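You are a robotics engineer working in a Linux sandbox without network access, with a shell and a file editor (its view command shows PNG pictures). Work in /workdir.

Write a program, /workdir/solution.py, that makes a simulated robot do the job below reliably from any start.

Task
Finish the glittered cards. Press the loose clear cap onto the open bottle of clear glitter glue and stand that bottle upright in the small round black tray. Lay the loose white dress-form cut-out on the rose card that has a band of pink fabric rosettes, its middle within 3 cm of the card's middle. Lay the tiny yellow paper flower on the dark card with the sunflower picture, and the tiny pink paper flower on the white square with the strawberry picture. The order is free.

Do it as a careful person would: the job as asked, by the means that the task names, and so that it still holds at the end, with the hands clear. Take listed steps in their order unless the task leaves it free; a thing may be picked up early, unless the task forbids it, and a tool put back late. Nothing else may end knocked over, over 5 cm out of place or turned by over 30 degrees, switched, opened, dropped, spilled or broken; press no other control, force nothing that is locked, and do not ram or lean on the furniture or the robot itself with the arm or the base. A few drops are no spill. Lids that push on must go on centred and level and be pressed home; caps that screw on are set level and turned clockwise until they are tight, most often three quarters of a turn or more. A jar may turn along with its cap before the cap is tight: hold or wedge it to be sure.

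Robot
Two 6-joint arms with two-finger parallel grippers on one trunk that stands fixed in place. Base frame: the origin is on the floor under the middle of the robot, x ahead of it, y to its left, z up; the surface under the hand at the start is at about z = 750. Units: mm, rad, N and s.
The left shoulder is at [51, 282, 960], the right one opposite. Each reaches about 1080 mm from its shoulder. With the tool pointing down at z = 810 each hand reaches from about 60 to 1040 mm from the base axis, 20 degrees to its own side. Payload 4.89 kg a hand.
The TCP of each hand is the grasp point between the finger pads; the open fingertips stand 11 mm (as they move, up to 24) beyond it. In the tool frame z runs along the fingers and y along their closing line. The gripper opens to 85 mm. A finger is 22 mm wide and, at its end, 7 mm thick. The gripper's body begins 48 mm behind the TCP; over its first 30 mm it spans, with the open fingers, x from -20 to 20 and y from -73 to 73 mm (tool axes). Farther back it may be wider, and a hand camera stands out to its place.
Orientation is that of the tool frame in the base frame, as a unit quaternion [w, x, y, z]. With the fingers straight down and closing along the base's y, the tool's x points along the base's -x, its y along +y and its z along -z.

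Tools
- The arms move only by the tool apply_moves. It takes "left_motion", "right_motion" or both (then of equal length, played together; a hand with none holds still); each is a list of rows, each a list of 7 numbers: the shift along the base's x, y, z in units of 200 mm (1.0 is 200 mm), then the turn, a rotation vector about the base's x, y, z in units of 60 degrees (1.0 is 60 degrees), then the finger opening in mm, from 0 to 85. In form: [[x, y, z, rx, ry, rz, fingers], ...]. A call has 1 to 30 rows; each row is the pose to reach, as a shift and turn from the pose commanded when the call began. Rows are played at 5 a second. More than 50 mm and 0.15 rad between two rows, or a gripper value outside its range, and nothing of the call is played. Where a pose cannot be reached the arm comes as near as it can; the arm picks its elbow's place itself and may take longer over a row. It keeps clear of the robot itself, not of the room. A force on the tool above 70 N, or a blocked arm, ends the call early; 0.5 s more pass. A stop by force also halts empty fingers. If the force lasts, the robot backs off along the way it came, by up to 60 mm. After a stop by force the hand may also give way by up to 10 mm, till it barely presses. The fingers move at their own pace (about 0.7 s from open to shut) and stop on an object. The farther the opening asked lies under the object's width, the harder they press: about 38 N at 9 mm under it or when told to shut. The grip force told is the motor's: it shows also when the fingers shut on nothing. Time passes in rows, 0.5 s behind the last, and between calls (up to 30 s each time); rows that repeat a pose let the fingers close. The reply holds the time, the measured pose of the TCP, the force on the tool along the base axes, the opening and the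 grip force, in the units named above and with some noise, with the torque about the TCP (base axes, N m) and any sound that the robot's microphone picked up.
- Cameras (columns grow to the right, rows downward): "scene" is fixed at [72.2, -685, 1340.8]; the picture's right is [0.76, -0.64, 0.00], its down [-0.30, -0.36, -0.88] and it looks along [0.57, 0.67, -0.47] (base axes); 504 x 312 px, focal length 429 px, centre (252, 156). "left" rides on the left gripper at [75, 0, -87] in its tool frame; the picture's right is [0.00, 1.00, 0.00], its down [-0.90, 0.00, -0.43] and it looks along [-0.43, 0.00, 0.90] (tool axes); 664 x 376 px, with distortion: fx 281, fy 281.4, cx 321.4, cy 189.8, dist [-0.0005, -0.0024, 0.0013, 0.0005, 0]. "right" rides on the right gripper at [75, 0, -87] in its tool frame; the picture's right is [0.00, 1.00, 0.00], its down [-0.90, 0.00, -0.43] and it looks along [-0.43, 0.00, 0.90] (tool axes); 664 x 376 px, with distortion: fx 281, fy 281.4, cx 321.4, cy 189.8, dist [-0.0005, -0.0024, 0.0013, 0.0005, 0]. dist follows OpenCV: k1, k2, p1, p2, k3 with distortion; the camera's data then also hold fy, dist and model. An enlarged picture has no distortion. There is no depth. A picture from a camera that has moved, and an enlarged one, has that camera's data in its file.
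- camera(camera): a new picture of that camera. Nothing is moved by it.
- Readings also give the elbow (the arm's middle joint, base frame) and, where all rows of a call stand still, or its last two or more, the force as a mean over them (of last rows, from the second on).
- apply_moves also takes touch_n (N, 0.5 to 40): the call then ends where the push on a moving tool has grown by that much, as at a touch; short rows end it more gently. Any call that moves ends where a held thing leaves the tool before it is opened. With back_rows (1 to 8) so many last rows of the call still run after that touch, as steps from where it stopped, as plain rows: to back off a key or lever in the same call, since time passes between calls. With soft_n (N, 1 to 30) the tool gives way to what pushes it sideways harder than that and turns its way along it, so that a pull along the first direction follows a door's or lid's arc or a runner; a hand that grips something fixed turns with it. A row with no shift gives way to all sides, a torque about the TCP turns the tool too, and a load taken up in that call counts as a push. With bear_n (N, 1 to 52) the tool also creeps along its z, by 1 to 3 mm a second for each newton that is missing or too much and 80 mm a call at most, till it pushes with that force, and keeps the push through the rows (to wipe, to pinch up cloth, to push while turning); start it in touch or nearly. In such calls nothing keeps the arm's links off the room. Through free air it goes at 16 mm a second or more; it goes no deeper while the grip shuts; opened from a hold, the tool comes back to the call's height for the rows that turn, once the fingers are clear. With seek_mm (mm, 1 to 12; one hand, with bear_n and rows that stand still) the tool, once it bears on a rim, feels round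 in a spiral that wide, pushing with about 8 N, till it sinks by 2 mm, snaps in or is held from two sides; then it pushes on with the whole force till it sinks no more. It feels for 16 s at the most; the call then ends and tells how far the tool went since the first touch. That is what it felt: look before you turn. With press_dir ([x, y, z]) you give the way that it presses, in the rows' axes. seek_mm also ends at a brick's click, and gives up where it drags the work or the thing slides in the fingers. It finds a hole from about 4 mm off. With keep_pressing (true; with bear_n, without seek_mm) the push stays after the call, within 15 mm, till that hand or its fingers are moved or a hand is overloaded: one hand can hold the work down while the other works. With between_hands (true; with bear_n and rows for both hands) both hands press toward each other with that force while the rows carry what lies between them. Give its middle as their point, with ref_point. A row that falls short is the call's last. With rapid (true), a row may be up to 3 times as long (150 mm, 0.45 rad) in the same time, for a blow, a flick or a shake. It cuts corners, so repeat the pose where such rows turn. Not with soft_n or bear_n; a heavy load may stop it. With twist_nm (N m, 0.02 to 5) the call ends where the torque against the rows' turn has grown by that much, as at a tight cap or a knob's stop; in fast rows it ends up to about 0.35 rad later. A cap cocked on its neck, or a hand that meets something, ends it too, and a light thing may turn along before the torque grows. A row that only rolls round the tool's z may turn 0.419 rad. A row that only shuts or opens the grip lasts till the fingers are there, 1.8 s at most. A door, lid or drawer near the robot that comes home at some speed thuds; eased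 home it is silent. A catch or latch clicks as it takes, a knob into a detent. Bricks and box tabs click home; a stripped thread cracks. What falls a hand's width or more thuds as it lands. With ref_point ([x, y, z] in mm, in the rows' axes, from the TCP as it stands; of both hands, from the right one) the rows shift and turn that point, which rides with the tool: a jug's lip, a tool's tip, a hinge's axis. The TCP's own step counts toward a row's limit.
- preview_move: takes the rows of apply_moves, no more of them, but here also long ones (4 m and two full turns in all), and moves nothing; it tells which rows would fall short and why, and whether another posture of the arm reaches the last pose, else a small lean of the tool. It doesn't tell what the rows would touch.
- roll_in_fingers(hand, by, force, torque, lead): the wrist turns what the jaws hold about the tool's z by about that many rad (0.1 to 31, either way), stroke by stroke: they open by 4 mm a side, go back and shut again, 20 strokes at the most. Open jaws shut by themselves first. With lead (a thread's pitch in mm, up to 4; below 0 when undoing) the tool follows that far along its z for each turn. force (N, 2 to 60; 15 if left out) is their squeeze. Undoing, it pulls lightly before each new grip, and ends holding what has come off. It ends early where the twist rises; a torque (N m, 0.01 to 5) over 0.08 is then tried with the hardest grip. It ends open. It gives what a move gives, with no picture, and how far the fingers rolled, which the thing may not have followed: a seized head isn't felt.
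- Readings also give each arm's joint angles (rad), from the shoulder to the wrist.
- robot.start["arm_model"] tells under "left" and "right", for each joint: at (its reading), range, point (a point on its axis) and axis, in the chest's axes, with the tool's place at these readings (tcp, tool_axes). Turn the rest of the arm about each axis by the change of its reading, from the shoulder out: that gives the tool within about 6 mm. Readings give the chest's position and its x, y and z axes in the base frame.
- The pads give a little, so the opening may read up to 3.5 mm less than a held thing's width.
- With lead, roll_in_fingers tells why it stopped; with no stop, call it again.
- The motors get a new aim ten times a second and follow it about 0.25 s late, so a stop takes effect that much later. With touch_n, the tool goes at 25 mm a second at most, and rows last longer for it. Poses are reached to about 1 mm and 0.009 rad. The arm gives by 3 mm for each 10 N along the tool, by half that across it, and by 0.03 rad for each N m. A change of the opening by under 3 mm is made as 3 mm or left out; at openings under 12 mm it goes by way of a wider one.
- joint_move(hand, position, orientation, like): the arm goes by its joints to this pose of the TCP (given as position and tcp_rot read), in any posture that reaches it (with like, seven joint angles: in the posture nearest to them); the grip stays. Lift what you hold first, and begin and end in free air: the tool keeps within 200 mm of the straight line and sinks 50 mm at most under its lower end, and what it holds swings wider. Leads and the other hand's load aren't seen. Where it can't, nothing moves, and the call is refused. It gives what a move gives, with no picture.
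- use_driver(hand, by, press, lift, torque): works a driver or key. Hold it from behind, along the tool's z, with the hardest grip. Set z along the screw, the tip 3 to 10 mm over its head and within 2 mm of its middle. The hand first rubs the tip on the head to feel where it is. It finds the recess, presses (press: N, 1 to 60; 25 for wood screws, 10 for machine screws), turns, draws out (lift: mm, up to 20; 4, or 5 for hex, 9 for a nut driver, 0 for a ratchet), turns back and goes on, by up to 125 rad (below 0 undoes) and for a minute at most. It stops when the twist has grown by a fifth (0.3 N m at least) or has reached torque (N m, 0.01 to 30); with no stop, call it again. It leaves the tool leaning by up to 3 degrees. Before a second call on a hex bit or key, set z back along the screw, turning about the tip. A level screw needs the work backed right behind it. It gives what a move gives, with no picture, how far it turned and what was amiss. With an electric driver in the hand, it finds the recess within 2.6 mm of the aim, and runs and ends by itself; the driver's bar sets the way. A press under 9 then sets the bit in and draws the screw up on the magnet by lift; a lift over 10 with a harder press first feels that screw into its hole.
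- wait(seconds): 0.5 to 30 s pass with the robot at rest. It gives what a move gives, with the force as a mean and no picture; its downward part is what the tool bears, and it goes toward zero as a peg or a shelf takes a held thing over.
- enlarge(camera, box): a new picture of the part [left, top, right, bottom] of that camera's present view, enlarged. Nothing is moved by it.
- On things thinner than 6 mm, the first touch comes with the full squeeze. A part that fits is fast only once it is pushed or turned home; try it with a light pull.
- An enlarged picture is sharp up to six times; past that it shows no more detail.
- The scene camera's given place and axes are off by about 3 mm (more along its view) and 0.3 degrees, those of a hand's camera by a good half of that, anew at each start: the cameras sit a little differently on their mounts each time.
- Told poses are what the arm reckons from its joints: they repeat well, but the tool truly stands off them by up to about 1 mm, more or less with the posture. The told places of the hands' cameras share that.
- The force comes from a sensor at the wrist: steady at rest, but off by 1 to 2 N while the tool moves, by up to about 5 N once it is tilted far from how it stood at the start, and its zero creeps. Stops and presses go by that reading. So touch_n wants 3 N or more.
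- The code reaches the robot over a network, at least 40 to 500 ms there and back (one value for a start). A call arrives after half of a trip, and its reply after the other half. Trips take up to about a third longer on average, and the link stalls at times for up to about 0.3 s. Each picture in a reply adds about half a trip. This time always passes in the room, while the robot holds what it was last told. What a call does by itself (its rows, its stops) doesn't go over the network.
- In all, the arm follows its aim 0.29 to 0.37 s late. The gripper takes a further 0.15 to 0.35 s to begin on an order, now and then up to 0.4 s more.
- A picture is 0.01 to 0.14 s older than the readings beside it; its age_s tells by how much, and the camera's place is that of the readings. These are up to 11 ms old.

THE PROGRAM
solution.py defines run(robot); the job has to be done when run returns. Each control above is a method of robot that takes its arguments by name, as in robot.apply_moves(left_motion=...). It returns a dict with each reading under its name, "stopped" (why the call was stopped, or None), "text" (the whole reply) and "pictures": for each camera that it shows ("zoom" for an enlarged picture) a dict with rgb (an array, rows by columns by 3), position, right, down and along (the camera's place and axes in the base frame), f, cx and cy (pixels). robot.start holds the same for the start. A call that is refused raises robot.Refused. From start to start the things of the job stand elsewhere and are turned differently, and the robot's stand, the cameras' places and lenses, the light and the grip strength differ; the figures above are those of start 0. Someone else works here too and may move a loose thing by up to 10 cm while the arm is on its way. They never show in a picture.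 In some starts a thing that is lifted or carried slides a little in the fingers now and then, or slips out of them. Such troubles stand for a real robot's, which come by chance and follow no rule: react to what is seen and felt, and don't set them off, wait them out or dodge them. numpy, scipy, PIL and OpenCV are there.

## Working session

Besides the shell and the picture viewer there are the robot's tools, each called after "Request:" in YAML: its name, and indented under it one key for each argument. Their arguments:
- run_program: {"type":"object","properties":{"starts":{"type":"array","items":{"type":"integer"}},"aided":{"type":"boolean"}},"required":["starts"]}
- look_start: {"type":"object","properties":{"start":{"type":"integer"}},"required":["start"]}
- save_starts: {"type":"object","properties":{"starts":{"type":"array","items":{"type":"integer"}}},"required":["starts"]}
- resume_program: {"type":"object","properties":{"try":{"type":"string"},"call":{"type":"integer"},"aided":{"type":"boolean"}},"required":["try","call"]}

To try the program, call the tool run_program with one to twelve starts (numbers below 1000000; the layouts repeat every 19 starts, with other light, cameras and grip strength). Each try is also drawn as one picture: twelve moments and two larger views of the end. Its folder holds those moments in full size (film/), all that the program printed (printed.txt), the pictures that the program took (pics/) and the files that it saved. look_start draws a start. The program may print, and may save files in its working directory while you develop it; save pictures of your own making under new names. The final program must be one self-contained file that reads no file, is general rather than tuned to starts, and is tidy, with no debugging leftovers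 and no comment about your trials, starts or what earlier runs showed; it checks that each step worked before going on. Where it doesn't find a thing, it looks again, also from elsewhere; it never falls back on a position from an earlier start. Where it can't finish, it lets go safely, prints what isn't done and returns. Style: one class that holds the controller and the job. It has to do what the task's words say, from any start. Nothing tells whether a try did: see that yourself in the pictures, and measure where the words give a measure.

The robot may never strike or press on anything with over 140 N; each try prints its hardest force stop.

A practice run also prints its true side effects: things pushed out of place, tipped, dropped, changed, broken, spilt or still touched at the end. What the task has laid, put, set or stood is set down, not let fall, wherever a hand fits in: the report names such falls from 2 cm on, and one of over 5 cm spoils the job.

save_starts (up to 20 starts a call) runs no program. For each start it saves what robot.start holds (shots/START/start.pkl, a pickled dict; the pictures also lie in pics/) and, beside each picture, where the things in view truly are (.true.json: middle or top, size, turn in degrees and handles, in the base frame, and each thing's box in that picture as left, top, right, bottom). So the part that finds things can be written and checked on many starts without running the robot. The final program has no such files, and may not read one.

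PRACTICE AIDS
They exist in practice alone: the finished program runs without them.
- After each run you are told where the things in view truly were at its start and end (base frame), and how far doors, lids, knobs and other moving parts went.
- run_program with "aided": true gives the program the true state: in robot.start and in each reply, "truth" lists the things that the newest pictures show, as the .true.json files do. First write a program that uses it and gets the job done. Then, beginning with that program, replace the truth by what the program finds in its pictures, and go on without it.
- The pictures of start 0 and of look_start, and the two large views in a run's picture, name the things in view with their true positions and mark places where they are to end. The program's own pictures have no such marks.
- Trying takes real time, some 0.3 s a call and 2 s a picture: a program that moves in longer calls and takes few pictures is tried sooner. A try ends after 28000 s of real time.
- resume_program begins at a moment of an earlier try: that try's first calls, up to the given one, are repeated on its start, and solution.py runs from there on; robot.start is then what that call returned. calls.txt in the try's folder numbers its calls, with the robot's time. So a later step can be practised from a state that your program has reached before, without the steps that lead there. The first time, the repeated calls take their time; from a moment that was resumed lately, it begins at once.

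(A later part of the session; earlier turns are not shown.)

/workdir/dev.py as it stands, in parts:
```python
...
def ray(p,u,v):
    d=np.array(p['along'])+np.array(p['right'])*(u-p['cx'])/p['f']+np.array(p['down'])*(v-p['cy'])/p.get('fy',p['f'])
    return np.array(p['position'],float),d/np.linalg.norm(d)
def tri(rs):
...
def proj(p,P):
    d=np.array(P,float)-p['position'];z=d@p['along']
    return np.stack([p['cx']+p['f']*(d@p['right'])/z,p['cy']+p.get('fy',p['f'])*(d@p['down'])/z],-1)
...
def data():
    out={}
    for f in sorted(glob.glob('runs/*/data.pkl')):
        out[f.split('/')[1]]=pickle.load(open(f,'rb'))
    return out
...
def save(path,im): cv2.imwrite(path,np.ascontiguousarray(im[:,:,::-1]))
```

View /workdir/pics/a.png

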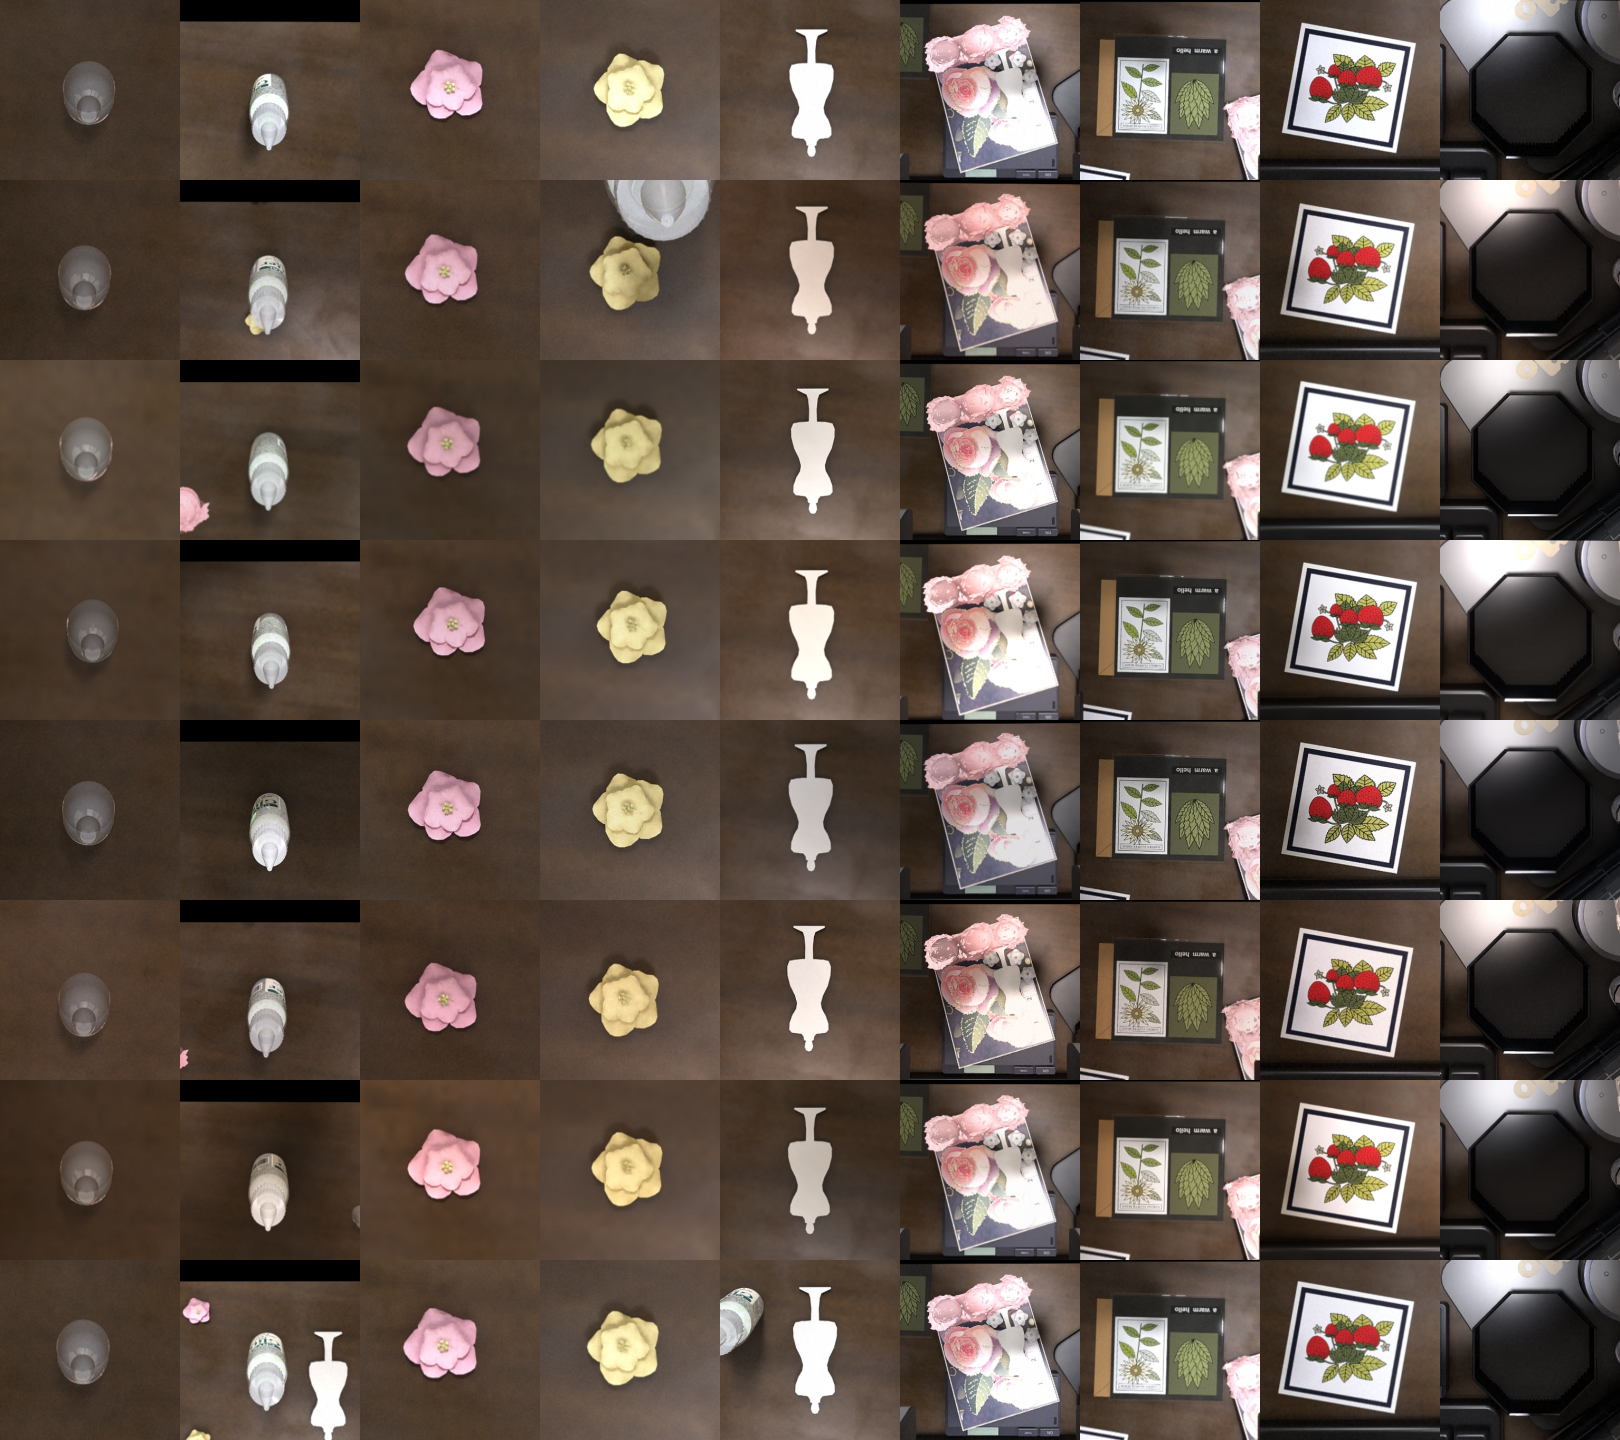

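View /workdir/pics/b.png

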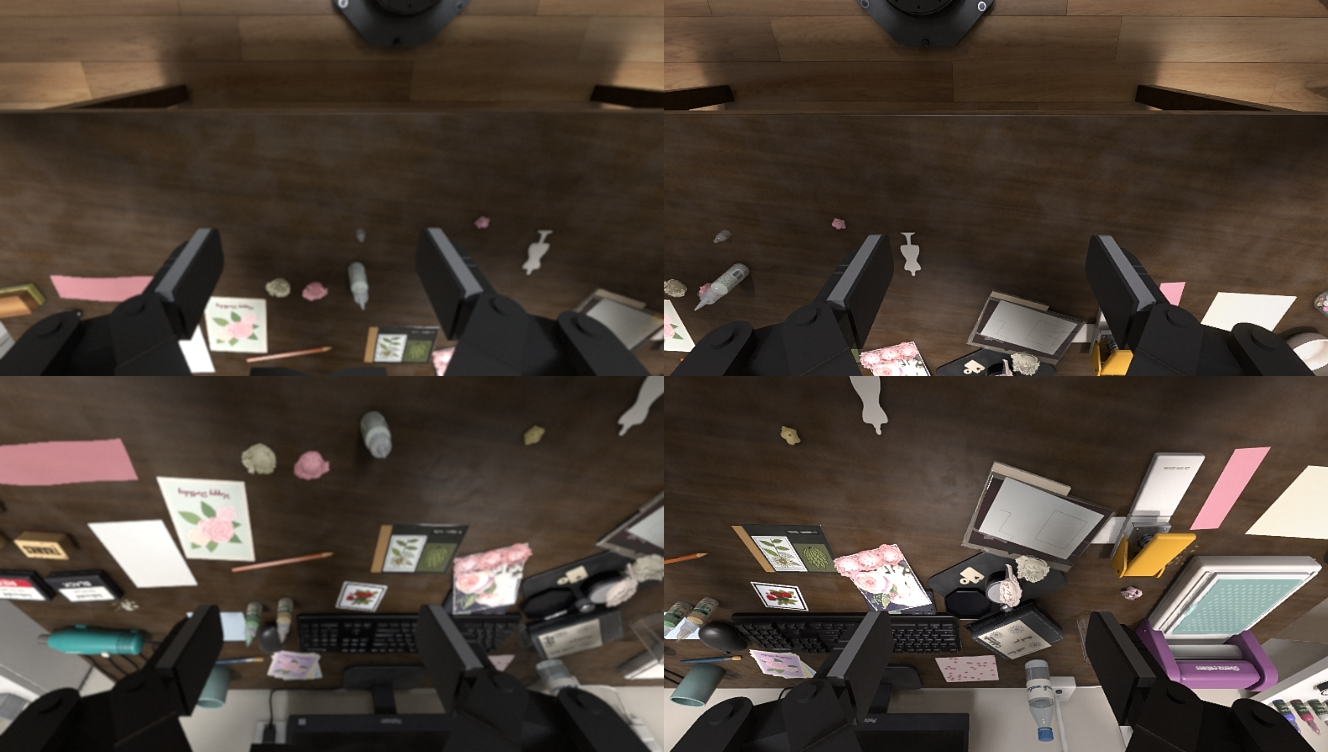

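```bash
cd /workdir && python3 -c "
from dev import *
D=data()
def rot(p,c,half,z,res,yaw,tilt=0):
    g=np.arange(-half,half+res/2,res);V,U=np.meshgrid(g,g);a=np.radians(yaw)
    X=c[0]+U*np.cos(a)-V*np.sin(a);Y=c[1]+U*np.sin(a)+V*np.cos(a)
    uv=proj(p,np.stack([X,Y,z+U*tilt],-1)).astype(np.float32)
    return cv2.remap(p['rgb'],uv[...,0],uv[...,1],cv2.INTER_LINEAR).astype(np.float32)
out=[]
for k,half,yaw,z,tl in [('rose',90,16,760,.09),('sun',90,-2,752,0),('straw',50,-10,751,0),('tray',50,0,763,0),('dress',50,0,753,0),('rose',90,16,760,.09)]:
    ims=[]
    for r,(P,log) in D.items():
        L={t:p for t,h,g,p in log}
        ims.append(rot(L[('hover:' if len(out)<5 else 'far:')+k],P[k],half,z,half/250,yaw,tl))
    im=np.median(ims,0).astype(np.uint8).copy()
    for t in range(-half,half+1,10):
        x=int((t+half)/half*250)
        cv2.line(im,(x,0),(x,8),(0,255,0));cv2.line(im,(0,x),(8,x),(0,255,0))
        if t%20==0: cv2.putText(im,str(t),(x-10,20),0,.35,(0,255,0));cv2.putText(im,str(t),(10,x+4),0,.35,(0,255,0))
    out.append(im)
save('pics/a.png',np.vstack([np.hstack(out[:3]),np.hstack(out[3:])]))
# dress outline
P,log=D['006_start1'];L={t:p for t,h,g,p in log}
im=rot(L['hover:dress'],P['dress'],50,753,.1,0);m=(im[...,2]>150).astype(np.uint8)
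ys,xs=np.nonzero(m);print(ys.min()/10-50,ys.max()/10-50,xs.min()/10-50,xs.max()/10-50,ys.mean()/10-50)
c0=(ys.min()+ys.max())//2
print([(round((y-c0)/10),m[y].sum()/20) for y in range(c0-420,c0+421,20)])
"
```

```text
-40.5 44.8 -13.700000000000003 15.799999999999997 3.150489164594319
[(-42, np.float64(10.6)), (-40, np.float64(7.8)), (-38, np.float64(4.2)), (-36, np.float64(3.5)), (-34, np.float64(3.15)), (-32, np.float64(2.9)), (-30, np.float64(2.75)), (-28, np.float64(2.6)), (-26, np.float64(2.65)), (-24, np.float64(2.65)), (-22, np.float64(2.75)), (-20, np.float64(7.5)), (-18, np.float64(13.65)), (-16, np.float64(14.45)), (-14, np.float64(14.75)), (-12, np.float64(14.7)), (-10, np.float64(14.65)), (-8, np.float64(14.3)), (-6, np.float64(13.85)), (-4, np.float64(13.3)), (-2, np.float64(12.75)), (0, np.float64(11.85)), (2, np.float64(10.85)), (4, np.float64(9.85)), (6, np.float64(9.15)), (8, np.float64(8.65)), (10, np.float64(8.15)), (12, np.float64(8.5)), (14, np.float64(9.0)), (16, np.float64(10.2)), (18, np.float64(11.35)), (20, np.float64(12.05)), (22, np.float64(12.8)), (24, np.float64(13.25)), (26, np.float64(13.3)), (28, np.float64(13.25)), (30, np.float64(11.05)), (32, np.float64(4.15)), (34, np.float64(3.4)), (36, np.float64(2.3)), (38, np.float64(2.75)), (40, np.float64(2.75)), (42, np.float64(1.75))]
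```

View /workdir/pics/a.png

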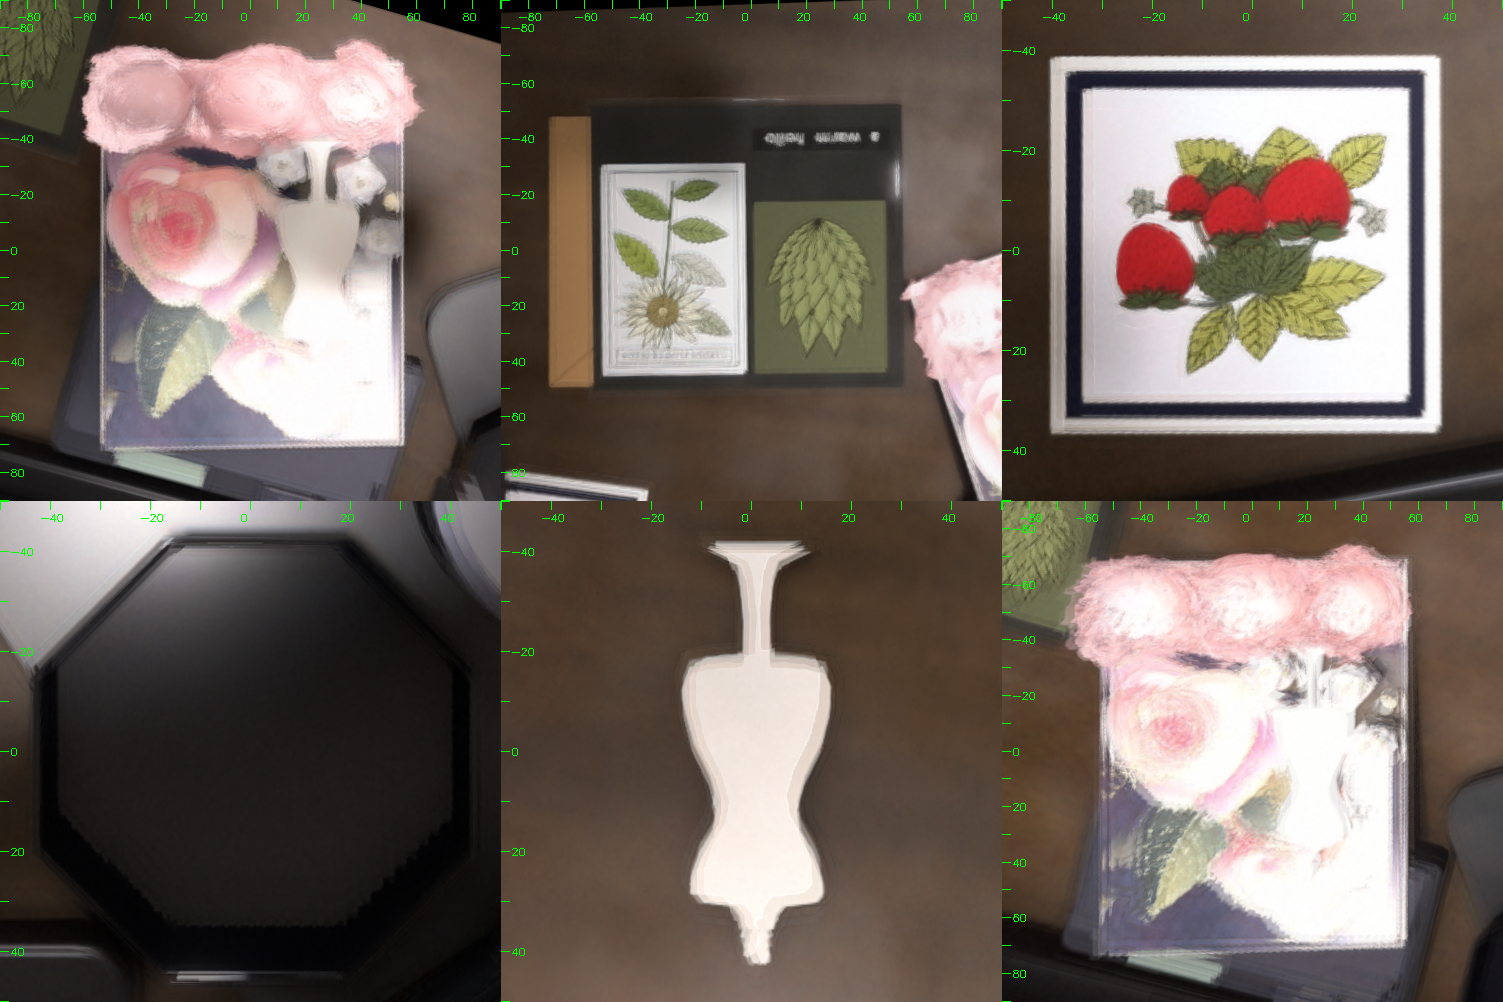

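```bash
cd /workdir && cat > vis.py <<'E'
import cv2
import numpy as np

def box(u0, u1, v0, v1):
    return np.array([[u0, v0], [u1, v0], [u1, v1], [u0, v1]], float)

def oval(u, v, ru, rv=None, corners=24):
    turn = (np.arange(corners) + 0.5) * 2 * np.pi / corners
    return np.stack([u + ru * np.cos(turn), v + (rv or ru) * np.sin(turn)], 1)

def mirrored(half):
    half = np.array(half, float)
    return np.vstack([half, half[::-1] * [1, -1]])

DESK = (70, 54, 43)
DRESS = [(-42, 10.6), (-38, 4), (-30, 2.7), (-20, 2.7), (-18.5, 13.5), (-13, 14.7), (-4, 13.3), (4, 9.8), (10, 8.2),
         (14, 9), (20, 12), (25, 13.3), (30, 13), (31.5, 4.2), (36, 2.4), (42, 2.4)]
BOTTLE = [(0, 11.5), (1.5, 12.6), (44, 12.6), (50, 10), (63.5, 10), (65, 9), (65, 4.5), (68, 4.4), (82, 1.2)]
CAP = [(0, 7.1), (2, 6.9), (9, 6.7), (12, 5.8), (15.5, 3), (19, 2.9), (21, 1.9)]
LOOKS = {
    'pink flower': dict(patches=[(oval(0, 0, 9.3), (200, 142, 152))], z=3, turn=0, grain=1),
    'yellow flower': dict(patches=[(oval(0, 0, 9.3), (200, 180, 118))], z=3, turn=0, grain=1),
    'dress form': dict(patches=[(mirrored(DRESS), (220, 208, 200))], z=3, turn=360, grain=1.5),
    'rose card': dict(patches=[(box(-70, 70, -54, 54), (235, 218, 215)), (box(-72, -37, -57, 57), (240, 180, 180)),
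                               (oval(-7, -24, 26), (240, 175, 170)),
                               (np.array([(15, -54), (70, -54), (70, -2), (45, -14), (25, -30)]), (130, 128, 128))],
                      z=10, turn=360, grain=3),
    'sunflower card': dict(patches=[(box(-52, 52, -56, 56), (52, 48, 41)), (box(-30, 46, -50, 1), (185, 182, 168)),
                                    (box(-17, 46, 4, 51), (105, 105, 60))], z=2, turn=360, grain=2.5),
    'strawberry square': dict(patches=[(box(-37.5, 37.5, -39, 39), (230, 225, 222)), (box(-34.5, 34.5, -36, 36), (75, 72, 80)),
                                       (box(-31, 31, -32.5, 32.5), (230, 222, 215)), (oval(10, 6, 11, 16), (135, 130, 70)),
                                       (oval(-8, 6, 7, 17), (170, 60, 50)), (oval(4, -18, 8), (170, 60, 55))],
                              z=1, turn=360, grain=2),
    'tray': dict(patches=[(oval(0, 0, 46, corners=8), (26, 25, 25))], z=13, turn=45, grain=2),
    'bottle': dict(profile=BOTTLE, colour=(190, 187, 180), z=41, turn=0, grain=1.5),
    'cap': dict(profile=CAP, colour=(100, 92, 88), z=10, turn=0, grain=1),
    'lying bottle': dict(profile=BOTTLE, colour=(190, 187, 180), z=12.6, turn=360, grain=2),
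    'lying cap': dict(profile=CAP, colour=(100, 92, 88), z=7, turn=360, grain=1),
}

class V:
    desk = 750.0

    @staticmethod
    def project(picture, points):
        ray = np.asarray(points, float) - picture['position']
        depth = np.maximum(ray @ picture['along'], 1e-3)
        x, y = ray @ picture['right'] / depth, ray @ picture['down'] / depth
        if 'dist' in picture:
            k1, k2, p1, p2, k3 = picture['dist']
            r2 = np.minimum(x * x + y * y, 3)
            radial = 1 + r2 * (k1 + r2 * (k2 + r2 * k3))
            x, y = (x * radial + 2 * p1 * x * y + p2 * (r2 + 2 * x * x), y * radial + p1 * (r2 + 2 * y * y) + 2 * p2 * x * y)
        return np.stack([picture['cx'] + picture['f'] * x, picture['cy'] + picture.get('fy', picture['f']) * y], -1)

    def top_view(self, picture, corner, shape, z, step):
        x, y = np.mgrid[:shape[0], :shape[1]] * step
        points = np.stack([x + corner[0], y + corner[1], np.full(shape, z)], -1)
        pixels = self.project(picture, points).astype(np.float32)
        rgb = picture['rgb'].astype(np.float32)
        shrink = step * picture['f'] / np.linalg.norm(points[shape[0] // 2, shape[1] // 2] - picture['position'])
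        if shrink > 1.2:
            rgb = cv2.GaussianBlur(rgb, (0, 0), 0.4 * shrink)
        view = cv2.remap(rgb, pixels, None, cv2.INTER_LINEAR, borderMode=cv2.BORDER_REPLICATE)
        seen = ((pixels >= 0) & (pixels < rgb.shape[1::-1])).all(-1)
        return view, seen

    @staticmethod
    def edges(rgb, blur):
        light = cv2.GaussianBlur(np.log(rgb.mean(-1) + 10), (0, 0), blur)
        slope = np.stack([cv2.Sobel(light, cv2.CV_32F, 0, 1), cv2.Sobel(light, cv2.CV_32F, 1, 0)], -1) / 8
        return slope / np.sqrt((slope ** 2).sum(-1, keepdims=True) + 0.04 ** 2)

    @staticmethod
    def tint(rgb):
        rgb = np.log(np.asarray(rgb, float) + 10)
        return rgb[..., ::2] - rgb[..., 1:2]

    def outline(self, look, centre, angle, eye):
        cos, sin = np.cos(angle), np.sin(angle)
        if 'patches' in look:
            return [(shape @ [[cos, sin], [-sin, cos]], index) for index, (shape, _) in enumerate(look['patches'])]
        axes = np.array([[0, 0, 1], [-sin, cos, 0], [cos, sin, 0]]) if look['turn'] else np.eye(3)
        middle = look['profile'][-1][0] / 2 if look['turn'] else look['z']
        ring = oval(0, 0, 1)
        rings = np.array([np.column_stack([ring * r, np.full(len(ring), h - middle)]) for h, r in look['profile']]) @ axes
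        eye = eye - centre
        flat = eye[:2] + (rings[..., :2] - eye[:2]) * (eye[2] / (eye[2] - rings[..., 2:]))
        return [(cv2.convexHull(np.vstack(pair).astype(np.float32))[:, 0], 0) for pair in zip(flat, flat[1:])]

    def template(self, look, centre, angle, eye, step):
        shapes = self.outline(look, centre, angle, eye)
        half = int(max(np.abs(shape).max() for shape, _ in shapes) / step) + 4
        size = 2 * half + 1
        labels = np.zeros((3 * size, 3 * size), np.uint8)
        for shape, index in shapes:
            cv2.fillPoly(labels, [np.rint((shape[:, ::-1] / step + half) * 3 + 1).astype(np.int32)], index + 1)
        colours = [colour for _, colour in look['patches']] if 'patches' in look else [look['colour']]
        paint = cv2.resize(np.float32([DESK] + colours)[labels], (size, size), interpolation=cv2.INTER_AREA)
        edges = self.edges(paint, 0.5)
        edges *= (edges ** 2).sum(-1, keepdims=True)
        return edges / np.linalg.norm(edges, axis=-1).sum(), labels[1::3, 1::3], np.array(colours)

    def match(self, picture, name, centre, reach, step, angles, lift=0.0):
        look = LOOKS[name]
        z = self.desk + look['z'] + lift
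        tile = 140 * step if 'patches' in look else 1200 * step / look['z']
        size = max(np.abs(shape).max() for shape, _ in self.outline(look, np.array([*centre, z]), np.pi / 4, picture['position']))
        ...
E
python3 - <<'E'
import sys;sys.path.insert(0,'/workdir')
from dev import *
from vis import *
D=data();v=V()
# measured tints of patches
for name,k,ang in [('pink flower','pink',0),('yellow flower','yellow',0),('dress form','dress',0),('rose card','rose',16),('sunflower card','sun',-2),('strawberry square','straw',-10),('tray','tray',0),('bottle','bottle',0),('cap','cap',0)]:
    look=LOOKS[name];res=[];raw=[]
    for r,(P,log) in D.items():
        for t,h,g,p in log:
            if t in('hover:'+k,'hover '+k,'near:'+k,'far:'+k):
                c=np.array([P[k][0],P[k][1],750+look['z']]);step=look['grain']/2
                e,lab,col=v.template(look,c,np.radians(ang),p['position'],step);half=len(lab)//2
                view,seen=v.top_view(p,c[:2]-half*step,lab.shape,c[2],step)
                if not seen[lab>0].all(): continue
                m=[view[lab==i].mean(0) for i in range(len(col)+1)];raw.append(m);res.append(v.tint(m))
    res=np.array(res);print(name,len(res));np.set_printoptions(precision=2,suppress=True,linewidth=150)
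    for i in range(res.shape[1]): print('   ',i,np.median(raw,0)[i].round(),res[:,i].mean(0),res[:,i].std(0),res[:,i].min(0),res[:,i].max(0),'model',v.tint(col[i-1]) if i else '')
E
```

```text
pink flower 24
    0 [86. 64. 56.] [ 0.26 -0.09] [0.03 0.03] [ 0.17 -0.16] [ 0.33 -0.05] model 
    1 [184. 137. 142.] [0.27 0.06] [0.04 0.02] [0.16 0.01] [0.34 0.09] model [0.32 0.06]
yellow flower 16
    0 [86. 72. 57.] [ 0.13 -0.19] [0.03 0.03] [ 0.09 -0.25] [ 0.18 -0.14] model 
    1 [172. 153. 105.] [ 0.09 -0.32] [0.03 0.03] [ 0.03 -0.37] [ 0.14 -0.24] model [ 0.1  -0.39]
dress form 24
    0 [73. 61. 50.] [ 0.18 -0.16] [0.03 0.03] [ 0.13 -0.2 ] [ 0.23 -0.11] model 
    1 [196. 187. 181.] [ 0.04 -0.03] [0.03 0.02] [ 0.   -0.07] [ 0.1 -0. ] model [ 0.05 -0.04]
rose card 24
    0 [86. 73. 64.] [ 0.13 -0.09] [0.03 0.03] [ 0.1  -0.14] [ 0.19 -0.05] model 
    1 [203. 193. 193.] [ 0.05 -0.01] [0.02 0.02] [ 0.02 -0.04] [0.1  0.01] model [ 0.07 -0.01]
    2 [223. 182. 185.] [0.19 0.01] [0.06 0.02] [ 0.08 -0.02] [0.31 0.03] model [0.27 0.  ]
    3 [214. 167. 160.] [ 0.19 -0.01] [0.08 0.02] [ 0.04 -0.05] [0.29 0.01] model [ 0.3  -0.03]
    4 [133. 130. 132.] [0.02 0.02] [0.02 0.03] [-0.01 -0.04] [0.07 0.06] model [0.01 0.  ]
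sunflower card 24
    0 [92. 75. 63.] [ 0.18 -0.15] [0.03 0.02] [ 0.14 -0.18] [ 0.24 -0.1 ] model 
    1 [68. 65. 60.] [ 0.04 -0.06] [0.03 0.02] [ 0.01 -0.08] [ 0.09 -0.02] model [ 0.07 -0.13]
    2 [173. 174. 165.] [ 0.   -0.06] [0.03 0.02] [-0.02 -0.09] [ 0.06 -0.02] model [ 0.02 -0.08]
    3 [103. 105.  75.] [-0.01 -0.3 ] [0.03 0.02] [-0.05 -0.33] [ 0.04 -0.26] model [ 0.  -0.5]
strawberry square 24
    0 [73. 60. 49.] [ 0.17 -0.15] [0.03 0.02] [ 0.12 -0.2 ] [ 0.22 -0.1 ] model 
    1 [122. 112. 113.] [ 0.05 -0.01] [0.03 0.02] [ 0.01 -0.04] [0.12 0.02] model [ 0.02 -0.01]
    2 [116. 114. 121.] [0.02 0.04] [0.02 0.03] [-0.01  0.  ] [0.07 0.1 ] model [0.04 0.09]
    3 [195. 184. 180.] [ 0.04 -0.02] [0.02 0.02] [ 0.01 -0.05] [0.08 0.03] model [ 0.03 -0.03]
    4 [131. 130.  94.] [ 0.01 -0.3 ] [0.02 0.04] [-0.02 -0.36] [ 0.05 -0.24] model [ 0.04 -0.56]
    5 [153.  66.  61.] [ 0.73 -0.07] [0.08 0.04] [ 0.54 -0.19] [ 0.85 -0.03] model [ 0.94 -0.15]
    6 [143.  61.  58.] [ 0.73 -0.02] [0.11 0.02] [ 0.46 -0.06] [0.88 0.01] model [ 0.94 -0.07]
tray 24
    0 [64. 63. 65.] [0.04 0.01] [0.02 0.02] [ 0.01 -0.02] [0.09 0.05] model 
    1 [28. 26. 28.] [0.04 0.04] [0.02 0.05] [ 0.01 -0.02] [0.1  0.15] model [0.03 0.  ]
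bottle 24
    0 [66. 52. 41.] [ 0.19 -0.2 ] [0.04 0.05] [ 0.09 -0.28] [ 0.27 -0.07] model 
    1 [163. 162. 157.] [ 0.01 -0.03] [0.03 0.02] [-0.02 -0.07] [0.07 0.  ] model [ 0.02 -0.04]
cap 24
    0 [67. 53. 42.] [ 0.21 -0.21] [0.03 0.02] [ 0.18 -0.28] [ 0.27 -0.19] model 
    1 [96. 87. 80.] [ 0.09 -0.05] [0.03 0.02] [ 0.06 -0.1 ] [ 0.14 -0.02] model [ 0.08 -0.04]
```

```bash
cd /workdir && python3 - <<'E'
s=open('vis.py').read()
a=s.index("LOOKS = {");b=s.index("class V")
s=s[:a]+'''PETALS = oval(0, 0, 1, corners=30) * (9.2 + 1.1 * np.cos((np.arange(30) + 0.5) * np.pi / 3))[:, None]
LOOKS = {
    'pink flower': dict(patches=[(PETALS, (184, 137, 144))], z=3, turn=72, grain=1.2, fine=0.6),
    'yellow flower': dict(patches=[(PETALS, (172, 155, 108))], z=3, turn=72, grain=1.2, fine=0.6),
    'dress form': dict(patches=[(mirrored(DRESS), (196, 187, 181))], z=3, turn=360, grain=2, fine=0.6),
    'rose card': dict(patches=[(box(-70, 70, -54, 54), (203, 193, 193)), (box(-72, -37, -57, 57), (223, 182, 185)),
                               (oval(-7, -24, 26), (214, 172, 168)),
                               (np.array([(15, -54), (70, -54), (70, -2), (45, -14), (25, -30)]), (133, 130, 132))],
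                      z=10, turn=360, grain=3.5, fine=1.5),
    'sunflower card': dict(patches=[(box(-52, 52, -56, 56), (60, 57, 53)), (box(-30, 46, -50, 1), (173, 174, 165)),
                                    (box(-17, 46, 4, 51), (103, 105, 75))], z=2, turn=360, grain=3, fine=1.2),
    'strawberry square': dict(patches=[(box(-37.5, 37.5, -39, 39), (195, 184, 182)), (box(-34.5, 34.5, -36, 36), (60, 59, 63)),
                                       (box(-31, 31, -32.5, 32.5), (195, 184, 180)), (oval(10, 6, 11, 16), (131, 130, 94)),
                                       (oval(-8, 6, 7, 17), (150, 67, 62))],
                              z=1, turn=360, grain=2.5, fine=1),
    'tray': dict(patches=[(oval(0, 0, 46, corners=8), (28, 26, 27))], z=13, turn=45, grain=2.5, fine=1.2),
    'bottle': dict(profile=BOTTLE, colour=(163, 162, 157), z=41, turn=0, grain=1.5, fine=0.3),
    'cap': dict(profile=CAP, colour=(96, 87, 81), z=10, turn=0, grain=1, fine=0.25),
    'lying bottle': dict(profile=BOTTLE, colour=(163, 162, 157), z=12.6, turn=360, grain=2, fine=0.6),
    'lying cap': dict(profile=CAP, colour=(96, 87, 81), z=7, turn=360, grain=1, fine=0.3),
}

'''+s[b:]
a=s.index("    def match(")
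s=s[:a]+'''    def match(self, picture, name, area, step, angles, lift=0.0):
        look, eye = LOOKS[name], picture['position']
        z = self.desk + look['z'] + lift
        low, high = np.array(area, float)
        cells = np.rint((high - low) / step).astype(int) + 1
        pad = int(110 / step) if name != 'cap' else int(45 / step)
        view, seen = self.top_view(picture, low - pad * step, tuple(cells + 2 * pad), z, step)
        edges = self.edges(view, 1.0) * seen[..., None]
        tile = cells.max() if 'patches' in look else int(1100 / look['z'])
        found = []
        for i, j in np.ndindex(*-(-cells // tile)):
            first = np.array([i, j]) * tile
            count = np.minimum(tile, cells - first)
            middle = first + count // 2
            if 'profile' in look and not seen[tuple(middle + pad)]:
                continue
            for angle in angles:
                model, labels, colours = self.template(look, np.array([*(low + middle * step), z]), angle, eye, step)
                a, b = first + pad - len(model) // 2
                if min(a, b) < 0:
                    continue
                scores = cv2.matchTemplate(edges[a:a + count[0] + len(model) - 1, b:b + count[1] + len(model) - 1], model, cv2.TM_CCORR)
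                peaks = np.argwhere((scores > 0.25) & (scores >= cv2.dilate(scores, np.ones((9, 9)))))
                for p, q in sorted(peaks, key=lambda peak: -scores[tuple(peak)])[:max(4, 60 // len(angles))]:
                    patch = view[a + p:a + p + len(model), b + q:b + q + len(model)]
                    means = np.array([patch[labels == k].mean(0) for k in range(len(colours) + 1)])
                    miss = ((self.tint(means[1:]) - self.tint(colours)) ** 2).sum(1).mean()
                    found.append(dict(name=name, xy=low + (first + (p, q)) * step, angle=angle, edge=scores[p, q], means=means,
                                      score=scores[p, q] * np.exp(-miss / 0.04)))
        distinct = []
        for one in sorted(found, key=lambda one: -one['score']):
            if all(np.linalg.norm(one['xy'] - other['xy']) > 15 for other in distinct):
                distinct.append(one)
        return distinct

    def search(self, picture, name, area):
        look = LOOKS[name]
        stride = {0: 1, 45: 11.25, 72: 18, 360: 7.5}[look['turn']]
        return self.match(picture, name, area, look['grain'], np.radians(np.arange(0, look['turn'] or 1, stride)))

    def refine(self, picture, rough, lift=0.0):
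        look = LOOKS[rough['name']]
        for step, reach, spread in ((look['grain'] * 0.6, 12, 4), (look['fine'], 4, 1.5), (look['fine'], 1.5, 1)):
            angles = rough['angle'] + np.radians(spread * np.arange(-3, 4) if look['turn'] else [0])
            found = self.match(picture, rough['name'], (rough['xy'] - reach, rough['xy'] + reach), step, angles, lift)
            if not found:
                return None
            rough = found[0]
        return rough
'''
open('vis.py','w').write(s)
E
cat > ev1.py <<'E'
import sys,time
from dev import *
from vis import *
D=data();v=V()
K=[('pink flower','pink',0),('yellow flower','yellow',0),('dress form','dress',0),('rose card','rose',16),('sunflower card','sun',-2),('strawberry square','straw',-10),('tray','tray',0),('bottle','bottle',0),('cap','cap',0)]
for name,k,ang in K:
    if len(sys.argv)>1 and k not in sys.argv: continue
    t0=time.time();n=0;out=[];fl=[];fine=[];err=[]
    for r,(P,log) in D.items():
        o=P['tray']-[884,167,760];row=[]
        for t,h,g,p in log:
            if t in('near','far'):
                area=([200,-600],[600,500]) if t=='near' else ([480,-600],[980,500])
                F=v.search(p,name,area);n+=1
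                tr=[f for f in F if np.linalg.norm(f['xy']-P[k][:2])<14]
                fa=[f for f in F if np.linalg.norm(f['xy']-P[k][:2])>=30]
                row.append(tr[0]['score'] if tr else 0)
                if fa: fl.append((round(float(fa[0]['score']),2),tuple((fa[0]['xy']-o[:2]).astype(int).tolist())))
            elif t.endswith(':'+k):
                f=v.refine(p,dict(name=name,xy=P[k][:2]+[4,-3],angle=np.radians(ang+3)))
                fine.append(round(float(f['score']),2) if f else 0)
                if f and t.startswith('hover'): err.append(np.round([*(f['xy']-P[k][:2]),np.degrees(f['angle'])-ang],1).tolist())
        out.append(np.round(sorted(row)[::-1][:2],2).tolist())
    print(name,'%.2fs'%((time.time()-t0)/n));print('  true',[[round(x,2) for x in o] for o in out]);print('  false',sorted(fl)[::-1][:7]);print('  fine',fine);print('  err',err)
E
python3 ev1.py
```

```text
pink flower 0.18s
  true [[0.92, 0.92], [0.95, 0.88], [0.95, 0.95], [0.96, 0.93], [0.93, 0.92], [0.94, 0.91], [0.95, 0.89], [0.93, 0.92]]
  false [(0.7, (608, -270)), (0.68, (603, -265)), (0.63, (606, -270)), (0.61, (609, -270)), (0.61, (605, -274)), (0.6, (609, -266)), (0.59, (606, -271))]
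  fine [0.55, 0.76, 0.85, 0.86, 0.89, 0.89, 0.82, 0.87, 0.83, 0.85, 0.86, 0.86, 0.87, 0.88, 0.68, 0.83]
  err [[-0.9, 0.0, -16.5], [0.5, -2.0, -16.5], [-1.6, -1.3, -16.5], [-1.6, 0.7, -16.5], [-0.9, -0.7, -16.5], [2.7, -2.1, -16.5], [-0.9, -0.7, -16.5], [-1.6, -2.1, -16.5]]
yellow flower 0.16s
  true [[0.88, 0.86], [0.94, 0.86], [0.96, 0.95], [0.96, 0.94], [0.91, 0.91], [0.94, 0.92], [0.96, 0.92], [0.92, 0.89]]
  false [(0.46, (711, -165)), (0.44, (712, -164)), (0.43, (794, -169)), (0.43, (718, -161)), (0.43, (713, -164)), (0.42, (716, -157)), (0.42, (715, -157))]
  fine [0.65, 0.91, 0.91, 0.91, 0.9, 0.93, 0.91, 0.85]
  err [[-0.2, 0.0, -16.5], [0.7, -0.7, -16.5], [-0.9, -0.7, -16.5], [-0.9, 0.7, -16.5], [0.4, 0.0, -16.5], [2.7, -1.4, -16.5], [-0.2, -0.6, -16.5], [-0.3, -1.4, -16.5]]
dress form 0.68s
  true [[0.94, 0.91], [0.65, 0.57], [0.95, 0.93], [0.95, 0.93], [0.97, 0.88], [0.95, 0.93], [0.93, 0.85], [0.95, 0.86]]
  false [(0.71, (590, -64)), (0.68, (970, -340)), (0.66, (594, -198)), (0.65, (972, -362)), (0.65, (962, -320)), (0.65, (596, -178)), (0.64, (590, -232))]
  fine [0.88, 0.89, 0.47, 0.87, 0.92, 0.9, 0.92, 0.94, 0.89, 0.95, 0.88, 0.92, 0.93, 0.93, 0.89, 0.89]
  err [[2.1, 1.1, -0.5], [0.3, 1.1, 0.5], [0.9, 1.7, -0.5], [2.7, 1.1, -0.5], [-1.5, 0.5, 0.5], [-0.9, -0.7, -0.5], [0.3, -0.1, -0.5], [0.3, 3.5, 0.5]]
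rose card 0.40s
  true [[0.73, 0.64], [0.75, 0.69], [0.76, 0.68], [0.76, 0.68], [0.71, 0.7], [0.74, 0.62], [0.72, 0.72], [0.74, 0.72]]
  false [(0.63, (1023, 256)), (0.63, (1016, 256)), (0.61, (1021, 258)), (0.61, (1013, 287)), (0.61, (1009, 284)), (0.61, (765, -530)), (0.6, (1014, 261))]
  fine [0.48, 0.58, 0.45, 0.56, 0.51, 0.65, 0.46, 0.55, 0.5, 0.61, 0.58, 0.59, 0.51, 0.61, 0.54, 0.59]
  err [[1.5, 0.2, -1.5], [-0.6, 0.2, -1.5], [5.1, 2.3, -1.0], [2.4, -1.9, -1.5], [3.0, 0.2, -1.0], [3.0, 0.2, -1.0], [5.1, 0.2, -1.0], [0.6, 2.9, -2.0]]
sunflower card 0.39s
  true [[0.73, 0.7], [0.78, 0.6], [0.77, 0.69], [0.73, 0.65], [0.76, 0.63], [0.69, 0.62], [0.71, 0.66], [0.77, 0.71]]
  false [(0.44, (772, -154)), (0.41, (827, 265)), (0.4, (930, -423)), (0.39, (1027, 239)), (0.39, (1009, 281)), (0.39, (770, -157)), (0.39, (651, 408))]
  fine [0.89, 0.88, 0.91, 0.91, 0.88, 0.88, 0.91, 0.89, 0.91, 0.91, 0.82, 0.79, 0.86, 0.84, 0.89, 0.89]
  err [[-0.9, -1.9, 0.5], [-0.3, -3.1, 0.5], [-2.1, -1.9, 0.0], [-2.1, -1.3, 1.5], [-0.9, -1.9, 0.0], [1.5, -3.1, 0.5], [-0.9, -3.1, 1.5], [-2.1, -3.7, 0.5]]
strawberry square 0.42s
  true [[0.61, 0.6], [0.55, 0.45], [0.6, 0.47], [0.61, 0.56], [0.6, 0.59], [0.57, 0.55], [0.58, 0.55], [0.62, 0.54]]
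  false [(0.05, (857, 55)), (0.05, (812, -10)), (0.05, (632, 485)), (0.04, (972, -337)), (0.04, (850, 52)), (0.04, (810, 5)), (0.04, (807, -2))]
  fine [0.72, 0.72, 0.75, 0.72, 0.79, 0.77, 0.72, 0.72, 0.68, 0.69, 0.61, 0.65, 0.68, 0.7, 0.74, 0.71]
  err [[-1.5, -0.5, 0.0], [-1.0, -2.0, -0.5], [-2.5, -1.0, -0.5], [-1.5, 0.5, -0.5], [-1.5, -1.0, -0.5], [2.0, -2.0, -1.0], [-1.0, -1.0, 0.0], [-1.5, -2.5, 0.0]]
tray 0.08s
  true [[0.48, 0.0], [0.57, 0.52], [0.57, 0.0], [0.65, 0.62], [0.53, 0.5], [0.56, 0.52], [0.57, 0.5], [0.48, 0.0]]
  false [(0.64, (935, 210)), (0.59, (935, 195)), (0.59, (920, 197)), (0.58, (970, -192)), (0.58, (935, 200)), (0.58, (915, 192)), (0.57, (1027, -197))]
  fine [0.46, 0.8, 0.56, 0.76, 0.53, 0.91, 0.5, 0.7, 0.39, 0.88, 0.61, 0.88, 0.39, 0.88, 0.51, 0.86]
  err [[0.3, 0.8, -0.5], [-1.2, 0.8, -2.0], [0.0, 2.0, -0.5], [1.5, 0.5, -0.5], [-3.0, 0.5, -0.5], [-1.5, -0.7, 0.5], [-1.2, 0.5, -0.5], [-1.2, 3.5, -0.5]]
bottle 0.72s
  true [[0.88, 0.0], [0.93, 0.72], [0.94, 0.9], [0.82, 0.0], [0.88, 0.0], [0.94, 0.72], [0.8, 0.0], [0.87, 0.77]]
  false [(0.81, (886, -326)), (0.77, (887, -328)), (0.72, (888, -327)), (0.71, (885, -327)), (0.71, (528, 83)), (0.69, (681, 21)), (0.69, (595, 94))]
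  fine [0.9, 0.85, 0.33, 0.84, 0.93, 0.93, 0.93, 0.77, 0.85, 0.92, 0.89, 0.77, 0.85, 0.82, 0.71, 0.92]
  err [[-1.2, -0.4, 3.0], [0.3, -1.0, 3.0], [-1.8, -0.7, 3.0], [-1.8, 0.2, 3.0], [-1.2, -0.1, 3.0], [2.1, -1.6, 3.0], [-1.2, -0.7, 3.0], [-1.5, -2.2, 3.0]]
cap 0.27s
  true [[0.87, 0.82], [0.89, 0.0], [0.88, 0.88], [0.85, 0.0], [0.86, 0.0], [0.83, 0.82], [0.76, 0.0], [0.91, 0.91]]
  false [(0.8, (985, -320)), (0.8, (979, -346)), (0.79, (975, -318)), (0.77, (966, -354)), (0.76, (524, 77)), (0.73, (753, 210)), (0.73, (682, 408))]
  fine [0.77, 0.78, 0.77, 0.82, 0.77, 0.72, 0.75, 0.76, 0.72, 0.81, 0.72, 0.72, 0.69, 0.79, 0.82, 0.77]
  err [[-0.8, -0.2, 3.0], [0.4, -1.4, 3.0], [-1.9, -0.9, 3.0], [-1.4, 0.6, 3.0], [-0.8, -0.4, 3.0], [2.4, -1.4, 3.0], [-0.8, -0.9, 3.0], [-1.1, -2.0, 3.0]]
```

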